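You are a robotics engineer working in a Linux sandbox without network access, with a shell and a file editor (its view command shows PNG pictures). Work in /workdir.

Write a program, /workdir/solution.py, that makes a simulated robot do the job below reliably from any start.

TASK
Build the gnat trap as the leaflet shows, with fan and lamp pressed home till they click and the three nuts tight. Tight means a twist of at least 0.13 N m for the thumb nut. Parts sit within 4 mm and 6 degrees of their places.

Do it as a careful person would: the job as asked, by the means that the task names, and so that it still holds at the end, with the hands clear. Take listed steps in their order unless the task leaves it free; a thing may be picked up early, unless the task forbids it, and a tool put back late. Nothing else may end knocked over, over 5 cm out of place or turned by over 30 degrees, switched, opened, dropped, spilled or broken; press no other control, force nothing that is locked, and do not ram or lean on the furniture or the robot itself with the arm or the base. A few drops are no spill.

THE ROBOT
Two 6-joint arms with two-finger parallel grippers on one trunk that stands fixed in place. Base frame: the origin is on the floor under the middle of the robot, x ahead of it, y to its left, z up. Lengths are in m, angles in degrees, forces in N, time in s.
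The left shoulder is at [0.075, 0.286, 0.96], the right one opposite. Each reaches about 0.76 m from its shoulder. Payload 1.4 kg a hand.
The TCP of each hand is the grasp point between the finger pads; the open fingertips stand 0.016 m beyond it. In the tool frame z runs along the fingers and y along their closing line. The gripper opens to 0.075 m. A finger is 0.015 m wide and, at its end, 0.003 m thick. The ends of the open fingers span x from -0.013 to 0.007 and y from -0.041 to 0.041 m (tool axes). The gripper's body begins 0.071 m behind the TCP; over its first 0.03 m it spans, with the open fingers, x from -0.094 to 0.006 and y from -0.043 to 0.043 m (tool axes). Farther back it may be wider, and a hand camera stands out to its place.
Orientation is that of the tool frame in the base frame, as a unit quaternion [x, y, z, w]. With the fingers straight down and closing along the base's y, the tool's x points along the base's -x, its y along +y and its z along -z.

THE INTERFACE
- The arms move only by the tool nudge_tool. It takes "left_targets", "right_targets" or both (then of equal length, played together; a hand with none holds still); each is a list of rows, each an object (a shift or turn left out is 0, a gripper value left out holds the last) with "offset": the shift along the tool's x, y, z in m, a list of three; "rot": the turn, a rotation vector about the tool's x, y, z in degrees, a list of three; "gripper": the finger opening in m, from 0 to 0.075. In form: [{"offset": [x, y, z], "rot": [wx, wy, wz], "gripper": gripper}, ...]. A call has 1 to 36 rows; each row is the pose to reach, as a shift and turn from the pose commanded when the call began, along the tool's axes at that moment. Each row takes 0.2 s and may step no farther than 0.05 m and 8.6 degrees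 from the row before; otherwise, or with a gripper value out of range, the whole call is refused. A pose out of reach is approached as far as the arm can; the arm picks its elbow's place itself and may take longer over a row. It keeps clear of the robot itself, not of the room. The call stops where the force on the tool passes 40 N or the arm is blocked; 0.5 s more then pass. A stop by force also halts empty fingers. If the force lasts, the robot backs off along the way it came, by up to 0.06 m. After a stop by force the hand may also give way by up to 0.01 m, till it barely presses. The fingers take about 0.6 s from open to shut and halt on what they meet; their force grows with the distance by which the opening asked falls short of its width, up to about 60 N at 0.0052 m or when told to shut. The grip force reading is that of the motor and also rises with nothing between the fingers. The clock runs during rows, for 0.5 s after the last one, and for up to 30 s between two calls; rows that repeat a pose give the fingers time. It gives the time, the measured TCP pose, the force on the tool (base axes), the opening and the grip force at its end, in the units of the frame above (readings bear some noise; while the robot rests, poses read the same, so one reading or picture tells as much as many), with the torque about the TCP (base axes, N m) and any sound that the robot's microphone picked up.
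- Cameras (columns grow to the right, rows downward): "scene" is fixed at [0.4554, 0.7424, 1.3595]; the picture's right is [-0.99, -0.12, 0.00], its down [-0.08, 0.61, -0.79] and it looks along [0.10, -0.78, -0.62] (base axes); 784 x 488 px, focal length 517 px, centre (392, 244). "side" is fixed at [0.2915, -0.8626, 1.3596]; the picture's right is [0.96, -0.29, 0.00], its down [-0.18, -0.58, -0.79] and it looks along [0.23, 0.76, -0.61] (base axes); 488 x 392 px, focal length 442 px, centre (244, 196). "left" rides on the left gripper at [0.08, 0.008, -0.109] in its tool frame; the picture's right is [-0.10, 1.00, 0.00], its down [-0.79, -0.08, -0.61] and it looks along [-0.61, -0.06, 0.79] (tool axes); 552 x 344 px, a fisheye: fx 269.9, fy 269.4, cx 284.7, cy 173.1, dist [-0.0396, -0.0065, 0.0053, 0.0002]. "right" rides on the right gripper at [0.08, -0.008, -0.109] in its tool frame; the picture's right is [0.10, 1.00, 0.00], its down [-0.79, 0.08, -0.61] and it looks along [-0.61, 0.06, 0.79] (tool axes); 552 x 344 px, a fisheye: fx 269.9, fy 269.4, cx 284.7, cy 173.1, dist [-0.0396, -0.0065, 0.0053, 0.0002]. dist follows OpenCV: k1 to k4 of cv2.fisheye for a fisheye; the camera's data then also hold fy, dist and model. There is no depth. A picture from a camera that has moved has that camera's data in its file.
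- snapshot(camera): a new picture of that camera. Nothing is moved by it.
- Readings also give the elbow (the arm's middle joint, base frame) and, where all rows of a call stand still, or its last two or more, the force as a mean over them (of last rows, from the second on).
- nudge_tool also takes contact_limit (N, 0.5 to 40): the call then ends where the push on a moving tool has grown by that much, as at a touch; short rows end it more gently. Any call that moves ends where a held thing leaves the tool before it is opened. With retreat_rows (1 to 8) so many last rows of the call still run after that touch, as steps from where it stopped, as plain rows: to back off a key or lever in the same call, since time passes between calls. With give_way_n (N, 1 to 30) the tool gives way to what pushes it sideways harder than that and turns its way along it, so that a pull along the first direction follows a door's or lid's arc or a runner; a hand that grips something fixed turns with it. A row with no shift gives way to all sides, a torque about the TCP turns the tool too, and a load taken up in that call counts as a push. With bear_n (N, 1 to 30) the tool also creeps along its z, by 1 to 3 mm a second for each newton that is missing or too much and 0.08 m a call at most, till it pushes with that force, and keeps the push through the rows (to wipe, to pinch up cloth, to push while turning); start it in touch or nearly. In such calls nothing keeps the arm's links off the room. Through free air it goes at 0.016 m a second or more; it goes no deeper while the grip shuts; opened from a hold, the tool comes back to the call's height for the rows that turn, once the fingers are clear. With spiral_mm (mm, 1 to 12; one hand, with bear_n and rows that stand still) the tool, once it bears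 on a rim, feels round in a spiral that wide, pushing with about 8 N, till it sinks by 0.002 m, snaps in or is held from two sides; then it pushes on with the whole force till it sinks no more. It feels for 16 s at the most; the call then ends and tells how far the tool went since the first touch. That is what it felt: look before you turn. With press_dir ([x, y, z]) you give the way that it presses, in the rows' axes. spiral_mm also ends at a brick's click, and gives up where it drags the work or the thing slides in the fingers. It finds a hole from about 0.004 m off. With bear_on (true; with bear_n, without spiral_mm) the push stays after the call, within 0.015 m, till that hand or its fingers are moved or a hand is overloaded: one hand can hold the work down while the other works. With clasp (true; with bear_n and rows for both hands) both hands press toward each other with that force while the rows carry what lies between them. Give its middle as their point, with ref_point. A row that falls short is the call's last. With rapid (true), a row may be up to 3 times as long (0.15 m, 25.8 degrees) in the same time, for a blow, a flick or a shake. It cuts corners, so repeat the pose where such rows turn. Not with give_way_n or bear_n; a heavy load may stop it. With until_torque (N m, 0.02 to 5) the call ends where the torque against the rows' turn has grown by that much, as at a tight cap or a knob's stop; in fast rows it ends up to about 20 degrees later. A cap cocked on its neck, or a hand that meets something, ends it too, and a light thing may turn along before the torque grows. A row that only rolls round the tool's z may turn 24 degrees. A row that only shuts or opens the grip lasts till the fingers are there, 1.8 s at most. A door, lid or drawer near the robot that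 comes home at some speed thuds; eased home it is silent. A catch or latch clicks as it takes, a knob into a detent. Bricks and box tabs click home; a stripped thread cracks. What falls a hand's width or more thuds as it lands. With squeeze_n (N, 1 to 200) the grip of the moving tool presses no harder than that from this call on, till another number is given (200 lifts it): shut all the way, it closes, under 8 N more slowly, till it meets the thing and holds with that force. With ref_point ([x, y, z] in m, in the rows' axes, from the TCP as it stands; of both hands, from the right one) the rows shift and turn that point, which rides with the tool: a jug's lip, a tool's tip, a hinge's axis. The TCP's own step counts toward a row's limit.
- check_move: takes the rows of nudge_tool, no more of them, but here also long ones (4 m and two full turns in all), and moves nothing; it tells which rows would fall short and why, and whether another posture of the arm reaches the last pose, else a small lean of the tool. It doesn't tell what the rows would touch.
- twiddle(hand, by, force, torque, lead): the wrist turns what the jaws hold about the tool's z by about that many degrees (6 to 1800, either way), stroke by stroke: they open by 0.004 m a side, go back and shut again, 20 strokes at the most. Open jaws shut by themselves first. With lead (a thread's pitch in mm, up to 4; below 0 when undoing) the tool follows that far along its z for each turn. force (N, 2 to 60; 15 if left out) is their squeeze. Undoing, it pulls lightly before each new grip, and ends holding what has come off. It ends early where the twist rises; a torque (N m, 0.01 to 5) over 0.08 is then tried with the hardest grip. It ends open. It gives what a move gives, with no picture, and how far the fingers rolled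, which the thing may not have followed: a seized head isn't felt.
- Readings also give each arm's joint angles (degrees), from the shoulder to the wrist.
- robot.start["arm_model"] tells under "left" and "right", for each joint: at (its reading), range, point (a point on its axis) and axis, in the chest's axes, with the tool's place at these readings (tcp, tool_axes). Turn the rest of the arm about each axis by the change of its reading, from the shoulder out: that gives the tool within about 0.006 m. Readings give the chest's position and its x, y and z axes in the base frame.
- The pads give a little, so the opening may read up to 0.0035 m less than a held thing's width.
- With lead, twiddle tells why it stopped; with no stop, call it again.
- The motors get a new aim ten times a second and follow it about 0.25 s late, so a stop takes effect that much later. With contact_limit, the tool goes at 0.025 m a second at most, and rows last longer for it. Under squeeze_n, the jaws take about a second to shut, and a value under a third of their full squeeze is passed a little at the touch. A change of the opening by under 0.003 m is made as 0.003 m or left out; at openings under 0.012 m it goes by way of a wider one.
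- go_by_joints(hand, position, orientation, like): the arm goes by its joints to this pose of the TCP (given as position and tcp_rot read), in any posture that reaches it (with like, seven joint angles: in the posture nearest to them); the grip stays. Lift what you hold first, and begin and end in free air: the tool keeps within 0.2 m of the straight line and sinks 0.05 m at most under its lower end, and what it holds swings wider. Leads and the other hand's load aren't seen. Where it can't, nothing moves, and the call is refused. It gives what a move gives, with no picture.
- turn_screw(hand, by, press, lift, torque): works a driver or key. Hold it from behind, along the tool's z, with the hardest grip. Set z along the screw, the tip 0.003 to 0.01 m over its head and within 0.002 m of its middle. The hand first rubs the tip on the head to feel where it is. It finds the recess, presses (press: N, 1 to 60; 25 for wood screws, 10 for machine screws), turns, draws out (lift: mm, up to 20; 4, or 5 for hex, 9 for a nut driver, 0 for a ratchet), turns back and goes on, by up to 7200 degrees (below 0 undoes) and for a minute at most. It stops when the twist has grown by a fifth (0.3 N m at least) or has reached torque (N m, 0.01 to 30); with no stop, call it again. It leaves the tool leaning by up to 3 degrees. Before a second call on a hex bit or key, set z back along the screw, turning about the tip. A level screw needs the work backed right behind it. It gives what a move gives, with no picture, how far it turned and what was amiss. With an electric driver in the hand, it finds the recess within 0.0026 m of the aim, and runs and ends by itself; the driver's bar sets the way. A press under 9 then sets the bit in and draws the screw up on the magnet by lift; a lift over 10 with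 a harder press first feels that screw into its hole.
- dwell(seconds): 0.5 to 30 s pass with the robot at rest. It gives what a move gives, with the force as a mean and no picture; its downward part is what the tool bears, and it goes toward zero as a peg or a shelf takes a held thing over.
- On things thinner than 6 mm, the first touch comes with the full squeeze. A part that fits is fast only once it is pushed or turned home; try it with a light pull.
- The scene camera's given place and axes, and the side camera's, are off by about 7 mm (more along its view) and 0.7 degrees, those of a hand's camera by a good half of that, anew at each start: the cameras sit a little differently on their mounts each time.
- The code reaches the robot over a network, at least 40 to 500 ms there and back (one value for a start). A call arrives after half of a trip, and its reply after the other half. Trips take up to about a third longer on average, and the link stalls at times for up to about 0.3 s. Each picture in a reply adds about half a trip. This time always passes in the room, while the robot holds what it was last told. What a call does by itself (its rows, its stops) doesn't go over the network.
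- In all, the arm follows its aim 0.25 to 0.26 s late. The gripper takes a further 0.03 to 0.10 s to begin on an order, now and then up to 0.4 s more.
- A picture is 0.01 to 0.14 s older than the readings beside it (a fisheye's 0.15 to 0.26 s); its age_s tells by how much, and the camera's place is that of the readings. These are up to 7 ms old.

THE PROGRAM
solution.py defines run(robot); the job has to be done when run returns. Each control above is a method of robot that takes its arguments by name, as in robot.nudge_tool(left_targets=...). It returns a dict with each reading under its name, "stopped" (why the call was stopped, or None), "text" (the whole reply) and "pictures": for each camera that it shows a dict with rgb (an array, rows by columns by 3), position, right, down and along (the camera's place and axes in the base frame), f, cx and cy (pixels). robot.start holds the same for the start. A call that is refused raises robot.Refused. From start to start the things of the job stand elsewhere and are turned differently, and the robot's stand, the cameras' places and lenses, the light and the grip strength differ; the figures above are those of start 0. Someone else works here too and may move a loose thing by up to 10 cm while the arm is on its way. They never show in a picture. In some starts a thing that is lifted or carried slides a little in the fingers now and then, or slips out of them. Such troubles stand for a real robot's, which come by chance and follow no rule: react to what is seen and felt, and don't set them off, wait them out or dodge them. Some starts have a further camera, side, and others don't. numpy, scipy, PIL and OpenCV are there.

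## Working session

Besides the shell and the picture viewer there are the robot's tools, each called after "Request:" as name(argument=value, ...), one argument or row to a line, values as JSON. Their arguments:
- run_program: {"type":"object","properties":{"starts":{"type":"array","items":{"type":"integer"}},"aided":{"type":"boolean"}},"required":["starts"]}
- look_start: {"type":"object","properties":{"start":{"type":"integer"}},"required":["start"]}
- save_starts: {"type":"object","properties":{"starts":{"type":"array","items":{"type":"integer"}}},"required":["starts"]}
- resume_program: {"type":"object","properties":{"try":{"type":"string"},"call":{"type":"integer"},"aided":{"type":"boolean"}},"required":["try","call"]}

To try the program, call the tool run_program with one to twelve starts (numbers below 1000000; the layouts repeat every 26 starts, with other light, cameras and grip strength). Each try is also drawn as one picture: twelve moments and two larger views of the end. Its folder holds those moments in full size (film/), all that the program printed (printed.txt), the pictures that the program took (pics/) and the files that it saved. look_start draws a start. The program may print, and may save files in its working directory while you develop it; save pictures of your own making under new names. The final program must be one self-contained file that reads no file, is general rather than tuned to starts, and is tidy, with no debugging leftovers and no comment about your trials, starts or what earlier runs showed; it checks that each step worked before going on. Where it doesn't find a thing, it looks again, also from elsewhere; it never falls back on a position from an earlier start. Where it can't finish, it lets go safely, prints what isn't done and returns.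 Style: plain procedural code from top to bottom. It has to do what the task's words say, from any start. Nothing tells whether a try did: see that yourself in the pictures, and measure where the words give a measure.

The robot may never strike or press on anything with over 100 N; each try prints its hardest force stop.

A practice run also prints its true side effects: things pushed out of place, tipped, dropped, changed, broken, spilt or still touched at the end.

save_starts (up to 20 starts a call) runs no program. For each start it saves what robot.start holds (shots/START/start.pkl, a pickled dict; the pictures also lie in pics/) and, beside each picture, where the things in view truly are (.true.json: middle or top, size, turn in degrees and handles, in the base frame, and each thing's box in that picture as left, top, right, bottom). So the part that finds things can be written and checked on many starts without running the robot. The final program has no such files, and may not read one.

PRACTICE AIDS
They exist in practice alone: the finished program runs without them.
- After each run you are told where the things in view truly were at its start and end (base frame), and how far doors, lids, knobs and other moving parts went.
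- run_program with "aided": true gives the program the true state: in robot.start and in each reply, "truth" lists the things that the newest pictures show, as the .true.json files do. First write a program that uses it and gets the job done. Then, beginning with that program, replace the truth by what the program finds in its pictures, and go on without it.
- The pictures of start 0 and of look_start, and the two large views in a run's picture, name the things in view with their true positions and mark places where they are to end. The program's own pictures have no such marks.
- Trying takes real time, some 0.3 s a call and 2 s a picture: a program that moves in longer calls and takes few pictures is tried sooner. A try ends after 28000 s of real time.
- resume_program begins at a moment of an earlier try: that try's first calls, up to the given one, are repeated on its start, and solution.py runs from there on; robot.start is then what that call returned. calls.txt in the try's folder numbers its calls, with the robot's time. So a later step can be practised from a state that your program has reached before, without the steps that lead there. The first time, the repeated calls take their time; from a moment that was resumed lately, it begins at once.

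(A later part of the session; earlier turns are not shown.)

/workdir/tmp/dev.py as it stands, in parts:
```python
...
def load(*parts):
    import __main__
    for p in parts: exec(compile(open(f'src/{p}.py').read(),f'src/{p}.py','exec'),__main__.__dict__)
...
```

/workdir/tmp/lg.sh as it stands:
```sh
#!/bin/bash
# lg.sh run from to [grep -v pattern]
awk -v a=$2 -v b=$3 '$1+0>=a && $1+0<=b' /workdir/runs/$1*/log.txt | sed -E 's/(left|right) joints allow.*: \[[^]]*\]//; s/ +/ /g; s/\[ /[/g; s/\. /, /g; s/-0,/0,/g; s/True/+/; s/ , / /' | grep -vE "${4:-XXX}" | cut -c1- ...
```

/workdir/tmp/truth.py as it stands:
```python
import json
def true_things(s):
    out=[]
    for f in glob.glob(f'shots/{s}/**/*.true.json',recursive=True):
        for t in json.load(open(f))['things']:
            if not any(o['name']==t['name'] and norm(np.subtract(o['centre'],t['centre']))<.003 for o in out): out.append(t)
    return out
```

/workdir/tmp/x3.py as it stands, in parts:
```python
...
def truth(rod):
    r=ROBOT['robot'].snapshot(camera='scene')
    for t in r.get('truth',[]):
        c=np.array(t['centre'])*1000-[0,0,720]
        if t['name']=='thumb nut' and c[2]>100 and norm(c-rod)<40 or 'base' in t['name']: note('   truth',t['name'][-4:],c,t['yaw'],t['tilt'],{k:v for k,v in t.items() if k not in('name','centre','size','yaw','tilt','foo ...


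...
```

View /workdir/start0/pics/000_scene.png

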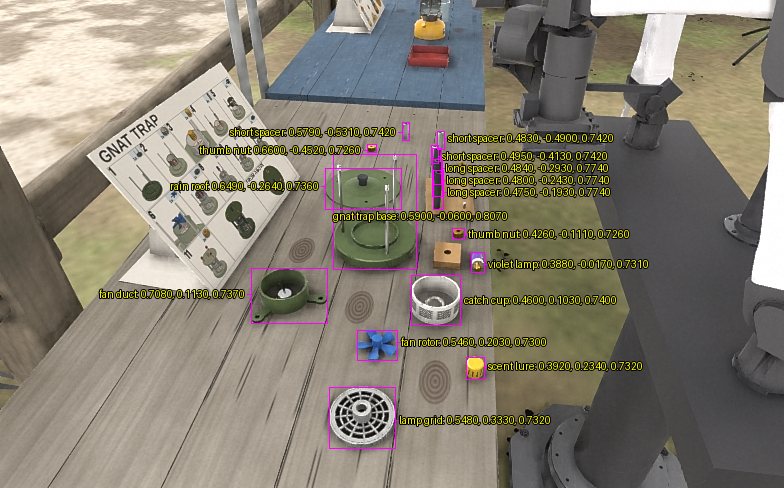

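```bash
cd /workdir; ls runs/014_start0 | head -40; W=190 tmp/lg.sh 014 215 425 | head -230 | tail -150
```

```text
calls.txt
film
film.png
log.txt
over.pkl
pics
printed.txt
solution.py
state10.pkl
state11.pkl
state12.pkl
state13.pkl
state5.pkl
state6.pkl
state7.pkl
state8.pkl
state9.pkl
 318 see r duct + 0.72 181 [0, 0.1 -0.1 0, 0, 0, ] chi 0
 318 see r rotor + 0.56 57 [0.1 0, -1.5 0, 0.1 0, ] chi 3
 319 see l base + 0.67 374 [1.4 -1.2 0, 0, 0, 0, ] chi 12
 319 see l duct + 0.68 415 [0, -0.2 0, -0.1 0, 0, ] chi 1
 319 see l rotor + 0.51 123 [-0.1 0, 0.1 0.1 0, 0.1] chi 1
 319 miss [0, 2.4 1.8 0.3 0.1 0.3]
 320 l 2 t684 z132.8 F [2.3 -2.6 -0.9] T0.05 gap14.5/30 
 321 see r base + 0.63 334 [0, 0, 0, 0, 0, 0.] chi 0
 321 see r duct + 0.70 179 [0, 0.1 -0.1 0, 0, 0, ] chi 0
 321 see r rotor + 0.68 53 [0.5 0, 0, -0.1 -0.1 0.1] chi 1
 322 see l base + 0.69 398 [0.1 -0.1 -0.1 0, 0, 0, ] chi 1
 322 see l duct + 0.63 417 [0, 0, -0.1 0, 0, 0, ] chi 1
 322 see l rotor False 0.47 112 [0, 0, 0, -0.1 0, 0.1] chi 1
 322 miss [0.8 0.4 0.6 -0.1 -0.3 0.1]
 323 l 2 t687 z132.8 F [2.4 -1.5 -1, ] T0.04 gap14.5/30 
 324 l 4 t689 z127.1 F [1.1 1.2 0.8] T-0.01 gap14.5/29 
 324 down 4 [-0.3 -1.3 3, -0.2 -0.3 0, ]
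 325 l 3 t690 z136.8 F [4.2 -3.2 0.3] T0.01 gap14.5/29 
 326 see r base + 0.68 336 [-0.2 -0.2 0, 0, 0, 0, ] chi 0
 326 see r duct + 0.74 182 [0.1 0.1 0, 0, 0, 0, ] chi 0
 326 see r rotor + 0.70 60 [0.6 -0.3 -0.3 -1.4 0.1 -1, ] chi 2
 327 see l base + 0.67 371 [0.2 -0.4 -0.2 0, 0, 0.1] chi 2
 327 see l duct + 0.70 419 [0, -0.1 0, 0, 0, 0, ] chi 1
 327 see l rotor + 0.58 137 [-0.3 -0.2 0.3 0.7 -0.1 -0.3] chi 3
 327 miss [0.6 -1.4 4.7 -0.9 -0.1 -1.3]
 328 l 2 t693 z133.1 F [3.6 -3, 0.4] T-0.04 gap14.5/30 
 329 l 5 t696 z124.1 F [-6.9 5.9 0.8] T0.00 gap14.5/29 
 329 down 4 [-0.4 -0.3 0.4 0, 0.1 -0.2]
 330 l 3 t697 z120.3 F [2.5 -3.3 1.3] T0.01 gap14.5/29 
 330 down 0.0 [-0.1 -0.9 0.6 0, 0.1 -0.2]
 331 see r base + 0.70 329 [0, -0.1 0, 0, 0, 0, ] chi 0
 331 see r duct + 0.70 178 [0, 0.1 0, 0, 0, 0, ] chi 0
 331 see r rotor + 0.79 14 [0, -0.2 -0.1 -0.8 -1.4 -0.1] chi 1
 331 at [-0.2 -1, 0.6 -0.8 -1.4 -0.3]
 332 l 3 t699 z119.3 F [1.9 -3, 3.4] T-0.02 gap14.5/29 
 332 press [1.4 -0.8 -0.4 -0.9 -1.8 -0.1]
 333 l 3 t701 z118.8 F [2.5 -4, 4.7] T0.01 gap14.5/30 
 333 press [2.2 -0.3 -0.9 -0.7 -2.1 0, ]
 334 l 3 t702 z118.1 F [0.9 -1.6 8.1] T0.03 gap14.5/29 
 334 press [2.7 0, -1.5 -0.7 -2.3 0.2]
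 335 l 3 t704 z117.0 F [-1.5 -1.9 10.8] T0.02 gap14.5/29 
 335 press [3.1 0.2 -2.6 -0.6 -2.6 0.4]
 336 l 3 t705 z116.0 F [-3.6 -0.3 13.4] T0.00 gap14.5/29 
 336 press [3, -0.1 -3.6 -0.7 -2.8 0.4]
 337 l 3 t707 z115.5 F [-4.7 -0.1 14, ] T0.00 gap14.5/29 
 337 press [3, 0.2 -4.1 -0.7 -2.9 0.4]
 338 l 3 t708 z114.7 F [-5.8 -0.8 17.5] T0.00 gap14.5/29 
 338 press [3.3 0.3 -4.8 -0.6 -3.2 0.5]
 339 see r base + 0.72 336 [0, -0.1 0, 0, 0, 0, ] chi 1
 339 see r duct + 0.59 175 [0, 0, 0, 0, 0, -0.] chi 0
 339 see r rotor None 0.89 9 [1.5 -0.5 2.6 -0.4 -0.8 0, ] chi 7
 340 l 1 t710 z119.3 F [4.7 -4.5 2.7] T-0.03 gap14.5/29 
 341 l 2 t712 z115.3 F [4, -2.1 0, ] T-0.01 gap21.5/0 
 342 l 6 t714 z162.5 F [-2.5 1.9 -0.9] T-0.03 gap21.5/0 
 343 l 34 t722 z280.2 F [-1, -1.6 -0.6] T0.02 gap21.5/0 
 344 see r base + 0.67 371 [0.5 -0.3 0, 0, 0, -0.2] chi 1
 344 see r rotor + 0.82 28 [0.6 -0.4 1.2 0.4 0, -0.1] chi 2
 344 seated [0.5 -0.4 1.2 0.4 0, 0, ]
 345 r 24 t728 z280.0 F [1, -0.6 0.7] T-0.02 gap75.0/0 
 345 == step 7 real 283 cpu 9
 345 plan grid left 45 0.0 1.9
 346 l 2 t732 z280.3 F [-1.5 -1, -0.7] T-0.01 gap40.5/0 
 347 l 28 t738 z85.6 F [-2.7 -0.3 1.3] T-0.01 gap40.5/0 
 348 see l grid + 0.93 284 [0.2 -0.7 -1.1 0, 0.1 0, ] chi 1
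 349 l 26 t745 z83.6 F [2.2 -0.2 -1.1] T-0.01 gap40.5/0 
 350 see l grid + 0.83 417 [-0.9 2.3 -0.4 0.1 0.1 0, ] chi 2
 351 l 7 t748 z38.0 F [-0.7 -0.4 1, ] T-0.01 gap40.5/0 
 352 see l grid + 0.76 427 [-0.3 0.6 -0.4 0, 0.1 0, ] chi 1
 353 l 2 t750 z37.3 F [-0.7 0.4 0.4] T-0.02 gap40.5/0 
 354 l 2 t752 z37.1 F [0.2 0.4 -0.1] T0.06 gap23.5/30 {'squeeze_n': 30} 
 355 l 2 t753 z41.0 F [0.6 -0.3 -2.2] T-0.02 gap23.5/30 
 356 see l grid + 0.81 391 [-1.3 0.3 0.5 0.2 0.2 0, ] chi 1
 357 l 4 t757 z63.6 F [0.3 0, -1, ] T0.04 gap23.5/30 
 358 l 36 t765 z248.5 F [5.8 -6, 1.2] T0.05 gap23.5/30 
 359 l 2 t766 z235.8 F [3.2 -3.1 0.5] T0.03 gap23.5/30 
 360 see l base + 0.78 145 [-0.2 1.8 -1.7 0.1 0.2 0.1] chi 2
 360 see l grid + 0.81 389 [0.3 0, 0, -0.1 -0.1 0, ] chi 0
 361 r 2 t768 z280.0 F [0, -0.5 0, ] T-0.04 gap75.0/0 
 362 r 24 t774 z192.2 F [-0.7 -0.2 1.2] T-0.01 gap75.0/0 
 363 see r base + 0.75 406 [-1, 0, -0.5 0, 0.1 0, ] chi 0
 363 see r duct + 0.75 229 [0.1 0.1 -0.1 0, 0, -0.1] chi 1
 363 see r grid + 0.78 125 [-1, 0.2 -0.1 -0.1 0, 0, ] chi 2
 364 l 2 t777 z235.9 F [-2.1 1.3 -1.5] T-0.01 gap23.5/30 
 365 l 12 t780 z148.2 F [-7, 6.4 -0.9] T0.04 gap23.5/30 
 366 see r base + 0.71 372 [0, 0, 0, 0, 0, -0.] chi 0
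 366 see r duct + 0.71 147 [0, 0, 0.1 0, 0, 0, ] chi 0
 366 see r grid + 0.88 183 [0.2 0.7 0.7 0.1 -0.1 0, ] chi 1
 367 see l base + 0.58 316 [-0.2 0.8 -0.3 -0.1 0.1 0.1] chi 2
 367 see l duct + 0.69 276 [0.2 -0.1 0.6 0, 0, 0, ] chi 15
 367 see l grid + 0.74 389 [0, 0, -0.1 0, 0, 0, ] chi 1
 367 miss [-0.4 -0.6 3.5 -0.1 0, 0.1]
 368 l 2 t783 z145.7 F [-0.8 0.7 1.6] T0.02 gap23.5/30 
 369 see r base + 0.71 372 [0, -0.1 0, 0, 0, 0, ] chi 0
 369 see r duct + 0.69 132 [0, 0, 0, 0, 0, 0.] chi 0
 369 see r grid + 0.81 184 [0.1 0.2 0.2 0, 0, 0, ] chi 0
 370 see l base + 0.66 333 [0, 0.5 -0.2 0, 0, 0, ] chi 2
 370 see l duct + 0.73 220 [0.1 0, 0.3 0, 0, 0, ] chi 5
 370 see l grid + 0.72 389 [0, 0, 0, 0, 0, 0.] chi 0
 370 miss [-0.3 -0.5 1.1 0, 0, 0.1]
 371 l 2 t786 z145.7 F [-0.3 -0.1 0.7] T-0.01 gap23.5/30 
 372 l 5 t788 z137.1 F [0.9 -0.8 0.6] T0.03 gap23.5/30 
 372 down 0.0 [0.2 0.8 0.4 0, 0, 0.1]
 373 see r base + 0.71 371 [0, 0, 0, 0, 0, 0.] chi 0
 373 see r duct + 0.66 94 [0, 0, 0, 0, 0, -0.] chi 0
 373 see r grid + 0.82 179 [0.1 0.2 -0.3 0, -0.2 0, ] chi 0
 373 at [0.3 1, 0.1 0, -0.2 0.2]
 374 l 2 t790 z136.6 F [0.7 -0.7 0.5] T0.03 gap30.5/0 
 375 l 8 t793 z200.6 F [-4.3 2.6 -1.5] T0.00 gap30.5/0 
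 376 l 31 t800 z280.2 F [1.6 0.8 0.5] T0.00 gap30.5/0 
 377 see r base + 0.74 413 [0.5 -0.1 0, 0, 0, 0, ] chi 0
 377 see r grid + 0.87 216 [-0.3 0.2 -1.5 0, -0.1 0, ] chi 1
 377 seated [-0.3 0.1 -1.4 0, -0.1 0, ]
 378 r 24 t806 z279.7 F [-0.3 0, -1.1] T0.02 gap75.0/0 
 378 == step 8 real 359 cpu 15
 378 plan lamp left 80 0.0 1.8
 379 l 2 t808 z280.5 F [-0.4 -0.3 -0.2] T0.00 gap33.5/0 
 380 l 31 t815 z83.9 F [0.6 0, 0, ] T0.01 gap33.5/0 
 381 see l lamp + 0.62 118 [-0.6 -0.7 1.1 -0.9 -0.5 0, ] chi 1
 382 l 9 t819 z62.6 F [-3, 3.9 1.2] T-0.02 gap33.5/0 
 383 see l lamp + 0.56 131 [-0.1 0.6 -0.6 0.2 0.7 0, ] chi 1
 384 l 7 t822 z21.3 F [-2.6 2.3 0.7] T0.05 gap33.5/0 
 385 see l lamp + 0.56 160 [-0.1 0.6 0.2 -0.1 0, 0, ] chi 1
 386 l 2 t824 z20.9 F [-3.3 3, 0.2] T0.02 gap33.5/0 
 387 l 2 t826 z20.6 F [-2.9 4.9 1.7] T0.01 gap19.9/28 {'squeeze_n': 30} 
 388 l 2 t827 z23.7 F [-0.6 0.2 -1, ] T0.01 gap19.9/28 
 389 see l lamp + 0.72 118 [-1.3 -0.2 -0.5 -0.9 2.8 0, ] chi 3
 390 l 5 t830 z53.7 F [-1.9 2.3 0, ] T-0.01 gap19.9/28 
 391 l 33 t837 z223.8 F [-1.8 1.7 0.6] T0.02 gap19.9/28 
 392 see l base + 0.66 242 [-0.9 0.8 -1.2 0.2 0.1 0.2] chi 1
 392 see l lamp + 0.65 112 [1.5 -0.1 0.5 -0.1 -0.3 0, ] chi 1
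 393 r 2 t839 z280.0 F [0.5 -0.1 0.1] T-0.01 gap75.0/0 
 394 r 24 t845 z211.1 F [5.8 -1, 0.5] T0.06 gap75.0/0 
 395 see r base + 0.74 369 [-1.2 0.6 0, 0, 0.1 0, ] chi 1
 395 see r grid + 0.88 217 [0.1 0.1 -0.2 -0.1 0, 0, ] chi 0
 395 see r lamp + 0.67 73 [-2.1 0.6 -0.3 -0.1 -0.1 0, ] chi 4
 396 l 2 t847 z223.4 F [-0.9 1.3 -1.7] T-0.01 gap19.9/27 
 397 l 6 t849 z181.4 F [0.6 0.2 1.3] T0.00 gap19.9/28 
 398 see r base + 0.70 347 [0, 0, 0, 0, 0, -0.] chi 0
 398 see r grid + 0.85 211 [0.1 0.2 -0.1 0, 0, 0, ] chi 0
 398 see r lamp + 0.84 70 [0.2 -0.3 0.9 0, -0.2 0, ] chi 1
 399 see l base + 0.77 361 [0, -0.2 0.1 -0.1 0, 0.2] chi 1
 399 see l grid + 0.64 229 [-0.1 -0.3 0.4 0.1 0.4 0, ] chi 5
 399 see l lamp + 0.61 117 [0.1 0, 0, 0, -0.1 0, ] chi 0
 399 miss [1.4 -0.9 2.9 0.2 -0.4 -0.2]
 400 l 2 t852 z179.8 F [0.9 0, 1, ] T0.02 gap19.9/28 
 401 see r base + 0.71 347 [0, 0, 0, 0, 0, -0.] chi 0
 401 see r grid + 0.81 209 [0.1 0, 0, 0, 0, 0, ] chi 0
 401 see r lamp + 0.83 70 [-0.1 -0.1 -0.3 0, -0.1 0, ] chi 0
 402 see l base + 0.77 360 [0, 0.3 -0.1 0, 0, 0.1] chi 1
 402 see l grid + 0.73 228 [0, 0.1 -0.1 0, 0.1 0, ] chi 1
```

```bash
cd /workdir; cat tmp/x2.py | sed -n 1,70p; python3 - <<'E'
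exec(open('tmp/dev.py').read()); load('a_arm')
exec(open('tmp/truth.py').read())
for t in true_things(17): print({k:v for k,v in t.items() if k!='box'})
E
```

```text
def jacobian(hand, q):
    pose = chain(hand, q)[-1]
    moves = np.array([unscrew(inv(pose) @ chain(hand, q + step)[-1]) for step in np.eye(6) * 1e-3]).T / 1e-3
    return np.kron(np.eye(2), pose[:3, :3]) @ moves

def torques(hand):
    J=jacobian(hand,JOINTS[hand])
    return J[:3].T@NOW[hand+'_wrist_force']*0.0573+J[3:].T@NOW[hand+'_torque']


def run(robot):
    ROBOT['robot'] = robot
    NOW.update(robot.start)
    k=restore();hand='left';D=[]
    fingers(hand,0)
    for spot,hd,pitch in (((640,230),-10,45),((560,150),-30,25)):
        P=shift(*spot,0)@pointing(hd,pitch)@shift(-6,0,-16)
        travel(hand,shift(0,0,8)@P)
        slide(hand,shift(0,0,-1)@P,touch=True)
        q0=joints_for(hand,AIM[hand]);J=jacobian(hand,q0)
        KP=np.array([350,350,250,15,15,15])
        for F in [(0,0,f) for f in (0,3,6,10,14,18,22,26,26,26,20,20,20)]+[(6,0,20),(0,0,20),(-6,0,20),(0,0,20),(0,6,20),(0,0,20),(0,-6,20),(0,0,20),(0,0,14),(0,0,8),(0,0,0)]:
            tau=J[:3].T@-np.array(F)*0.0573
            q=q0+np.degrees(tau/KP)
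            ok=play(hand,between(AIM[hand],chain(hand,q)[-1],10,3)+[chain(hand,q)[-1]]*2)
            D.append((F,q,joints_for(hand,reading(hand)),torques(hand),np.array(NOW[hand+'_wrist_force']),np.array(NOW[hand+'_torque']),unscrew(place_of(hand))[:3]-P[:3,3]))
            if not ok: break
        slide(hand,shift(0,0,30)@P,touch=True)
    pickle.dump(D,open('d.pkl','wb'))
{'name': 'gnat trap base', 'centre': [0.535, -0.008, 0.807], 'size': [0.164, 0.164, 0.175], 'yaw': -89.0, 'tilt': 0, 'foot_top_z': [0.72, 0.895]}
{'name': 'catch cup', 'centre': [0.434, 0.143, 0.74], 'size': [0.082, 0.082, 0.04], 'yaw': 106.0, 'tilt': 0, 'foot_top_z': [0.72, 0.76]}
{'name': 'scent lure', 'centre': [0.402, 0.251, 0.732], 'size': [0.025, 0.025, 0.024], 'yaw': 174.0, 'tilt': 0, 'foot_top_z': [0.72, 0.744]}
{'name': 'fan duct', 'centre': [0.62, 0.193, 0.737], 'size': [0.131, 0.117, 0.034], 'yaw': -138.0, 'tilt': 0, 'foot_top_z': [0.72, 0.754]}
{'name': 'lamp grid', 'centre': [0.576, 0.373, 0.732], 'size': [0.092, 0.09, 0.024], 'yaw': -135.0, 'tilt': 0, 'foot_top_z': [0.72, 0.744]}
{'name': 'rain roof', 'centre': [0.653, -0.231, 0.736], 'size': [0.176, 0.176, 0.033], 'yaw': 109.0, 'tilt': 0, 'foot_top_z': [0.72, 0.753]}
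{'name': 'short spacer', 'centre': [0.432, -0.366, 0.727], 'size': [0.016, 0.016, 0.044], 'yaw': 169.0, 'tilt': 90, 'foot_top_z': [0.717, 0.738]}
{'name': 'long spacer', 'centre': [0.464, -0.207, 0.774], 'size': [0.016, 0.016, 0.088], 'yaw': -79.0, 'tilt': 0, 'foot_top_z': [0.73, 0.818]}
{'name': 'short spacer', 'centre': [0.523, -0.419, 0.742], 'size': [0.016, 0.016, 0.044], 'yaw': -127.0, 'tilt': 0, 'foot_top_z': [0.72, 0.764]}
{'name': 'long spacer', 'centre': [0.474, -0.256, 0.774], 'size': [0.016, 0.016, 0.088], 'yaw': -79.0, 'tilt': 0, 'foot_top_z': [0.73, 0.818]}
{'name': 'short spacer', 'centre': [0.35, -0.397, 0.742], 'size': [0.016, 0.016, 0.044], 'yaw': 171.0, 'tilt': 0, 'foot_top_z': [0.72, 0.764]}
{'name': 'long spacer', 'centre': [0.484, -0.305, 0.774], 'size': [0.016, 0.016, 0.088], 'yaw': -79.0, 'tilt': 0, 'foot_top_z': [0.73, 0.818]}
{'name': 'fan rotor', 'centre': [0.429, 0.336, 0.73], 'size': [0.062, 0.064, 0.02], 'yaw': -60.0, 'tilt': 0, 'foot_top_z': [0.72, 0.74]}
{'name': 'violet lamp', 'centre': [0.374, -0.118, 0.731], 'size': [0.022, 0.022, 0.047], 'yaw': -176.0, 'tilt': 92, 'foot_top_z': [0.718, 0.744]}
{'name': 'thumb nut', 'centre': [0.417, -0.406, 0.726], 'size': [0.022, 0.022, 0.012], 'yaw': 144.0, 'tilt': 0, 'foot_top_z': [0.72, 0.732]}
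{'name': 'thumb nut', 'centre': [0.461, -0.391, 0.726], 'size': [0.022, 0.022, 0.012], 'yaw': 174.0, 'tilt': 0, 'foot_top_z': [0.72, 0.732]}
```

```bash
cd /workdir; grep -n "rapid" runs/01[789]*/solution.py runs/02*/solution.py | head; awk '/^def jacobian/,/^LAST/' runs/018_start0/solution.py | tail -62; W=150 tmp/lg.sh 018 619 680 'see|truth' | head -50
```

```text
runs/019_start0/solution.py:1311:        NOW.update(robot.nudge_tool(right_targets=rows,rapid=True,squeeze_n=20));AIM[hand]=poses[-1]
def jacobian(hand, q):
    pose = chain(hand, q)[-1]
    moves = np.array([unscrew(inv(pose) @ chain(hand, q + step)[-1]) for step in np.eye(6) * 1e-3]).T / 1e-3
    return np.kron(np.eye(2), pose[:3, :3]) @ moves

def bearing_on(hand, pose, force, twist=0):
    q = joints_for(hand, command(hand, pose))
    J=jacobian(hand,q)
    return chain(hand, q + (J[:3].T @ [0,0,-force] *0.0573 + J[3:].T@[0,0,-twist]) * 57.3/ KP)[-1]

def truth(rod):
    r=ROBOT['robot'].snapshot(camera='scene')
    for t in r.get('truth',[]):
        c=np.array(t['centre'])*1000-[0,0,720]
        if t['name']=='thumb nut' and c[2]>100 and norm(c-rod)<40 or 'base' in t['name']: note('   truth',t['name'][-4:],c,t['yaw'],t['tilt'],{k:v for k,v in t.items() if k not in('name','centre','size','yaw','tilt','foot_top_z','box')} or '')


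def run(robot):
    ROBOT['robot'] = robot
    NOW.update(robot.start)
    k=restore();hand='right';other='left';name='nut 1'
    rod=min(range(3),key=lambda i:norm(apply(place_of('base')@on_rod(i,0),[0,0,0])-[559,-115,0]))
    def top(z): return shift(apply(place_of('base')@on_rod(rod,z),[0,0,0]))
    grip=shift(0,0,9)@pointing(0,40)@shift(-1,0,-11)
    hi,lo=65,-25;mouth=top(175)[:3,3]
    held=lambda: inv(THINGS[name]['pose'])
    a0=bearing((held())[:3,Z]-held()[:3,X])
    tool=lambda z,a: top(z)@spin(Z,a-a0)@held()
    arc=lambda a,b,s: np.linspace(a,b,math.ceil(abs(a-b)/s)+1)
    for a,b in ((hi,40),(40,10),(10,lo)):
        play(hand,[bearing_on(hand,tool(174,x),3) for x in arc(a,b,5)])
        note('at',place_of(name)[:3,3]-top(0)[:3,3]);truth(mouth)
    play(hand,[bearing_on(hand,tool(173,lo),0)]*2)
    look(other,'base','roof',name)
    fingers(hand,30);truth(mouth)
    put(name,on_rod(rod,173),'base',np.diag([.3,.3,1.5,.5,.5,1])**2)
    look(other,'base','roof',name);look(hand,'base','roof',name);note('nut',THINGS[name]['pose'][:3,3])
    checkpoint(21)
    for i in range(8):
        z=THINGS[name]['pose'][2,3]
        play(hand,[command(hand,top(z)@spin(Z,x)@grip) for x in arc(lo,hi,7.5)])
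        fingers(hand,0,squeeze_n=20)
        play(hand,[command(hand,top(z)@spin(Z,x)@grip) for x in arc(hi,lo,7.5)])
        fingers(hand,30);truth(mouth)
        THINGS[name]['pose']=shift(0,0,-.25)@THINGS[name]['pose']
    look(other,'base','roof',name);look(hand,'base','roof',name);note('nut',THINGS[name]['pose'][:3,3])
    checkpoint(22)

LAST=13
 620 r 6 t1275 z194.4 F [2.8 0, 4.2] T0.05 gap19.8/25 
 620 at [-0.2 0.7 172.5]
 622 r 7 t1278 z193.8 F [-2.8 -1.3 0.1] T0.02 gap19.6/29 
 622 at [0.5 0, 171.9]
 624 r 8 t1281 z193.1 F [-4.7 -4.9 0.9] T0.07 gap19.6/29 
 624 at [0.5 -0.2 171.8]
 626 r 2 t1283 z194.2 F [3.1 0.5 1.4] T0.03 gap19.5/29 
 628 r 2 t1285 z194.4 F [-0.6 -1.4 -0.9] T0.00 gap29.5/0 
 631 nut [-32.1 -55.6 174.1]
 631 == step 21 real 142 cpu 1
 632 r 13 t1291 z194.7 F [-2.1 -0.7 -1.2] T-0.05 gap29.5/0 
 633 r 2 t1293 z194.3 F [-2.2 -0.6 0.1] T-0.04 gap19.8/16 {'squeeze_n': 20} 
 634 r 13 t1296 z193.1 F [-4.1 -4.3 0.5] T0.04 gap19.8/16 
 635 r 2 t1298 z194.1 F [-2.4 -0.9 -1.2] T0.02 gap29.8/0 
 637 r 13 t1302 z195.2 F [-4.9 -0.3 -0.5] T-0.04 gap29.8/0 
 638 r 2 t1304 z195.4 F [3.2 1, 2, ] T0.01 gap19.7/17 {'squeeze_n': 20} 
 639 r 13 t1308 z194.0 F [-4.7 -4.6 -0.9] T0.08 gap19.7/17 
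 640 r 2 t1309 z194.1 F [-2.4 -2.5 -0.4] T0.04 gap29.7/0 
 642 r 13 t1313 z194.5 F [-5, -0.1 0, ] T-0.02 gap29.7/0 
 643 r 2 t1315 z193.6 F [-0.4 0.5 0.2] T-0.01 gap19.8/16 {'squeeze_n': 20} 
 644 r 13 t1319 z192.7 F [-2.4 -3.9 -0.4] T0.10 gap19.8/17 
 645 r 2 t1320 z192.5 F [1.1 -0.2 -0.3] T0.05 gap29.7/0 
 647 r 13 t1324 z194.8 F [-6.6 -0.7 -1.1] T-0.08 gap29.7/0 
 648 r 2 t1326 z193.8 F [-2.8 -0.5 -0.2] T0.01 gap19.8/17 {'squeeze_n': 20} 
 649 r 13 t1330 z192.7 F [-5.4 -5.7 0, ] T0.03 gap19.8/16 
 650 r 2 t1332 z192.9 F [-1.8 -1.4 0.3] T0.03 gap29.8/0 
 652 r 13 t1336 z194.9 F [-2.1 0, -0.9] T-0.03 gap29.8/0 
 653 r 2 t1338 z193.6 F [-3, -0.3 0, ] T0.01 gap19.7/17 {'squeeze_n': 20} 
 654 r 13 t1341 z192.3 F [-4.7 -4.2 -0.3] T0.10 gap19.7/17 
 655 r 2 t1343 z192.6 F [-3.6 -2.8 -1.2] T0.02 gap29.7/0 
 657 r 13 t1347 z193.7 F [-5.8 -0.7 -1.4] T-0.06 gap29.7/0 
 658 r 2 t1349 z192.8 F [-3.4 -1, 0.2] T-0.01 gap19.7/17 {'squeeze_n': 20} 
 659 r 13 t1352 z191.7 F [-4.4 -4.2 0, ] T0.07 gap19.7/17 
 660 r 2 t1354 z191.5 F [1.2 0, 0, ] T-0.01 gap29.7/0 
 662 r 13 t1358 z194.1 F [-4.1 -0.2 -1.2] T-0.05 gap29.7/0 
 663 r 2 t1360 z193.5 F [0.3 -0.2 0, ] T-0.05 gap19.7/17 {'squeeze_n': 20} 
 664 r 13 t1363 z192.4 F [0.1 -2.3 0.4] T0.11 gap19.7/17 
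 665 r 2 t1365 z191.3 F [0.4 -0.7 -0.6] T0.05 gap29.7/0 
 667 r 13 t1369 z193.1 F [-5.9 -1.4 -0.9] T-0.04 gap29.7/0 
 668 r 2 t1371 z192.5 F [-3.1 -1.4 0, ] T-0.03 gap19.7/17 {'squeeze_n': 20} 
 669 r 13 t1374 z191.9 F [-4.8 -4.4 -1.5] T0.06 gap19.7/16 
 670 r 2 t1376 z193.3 F [-2, -0.8 -0.3] T0.00 gap29.7/0 
 673 nut [-32.1 -55.7 172.1]
 673 == step 22 real 430 cpu 2
```

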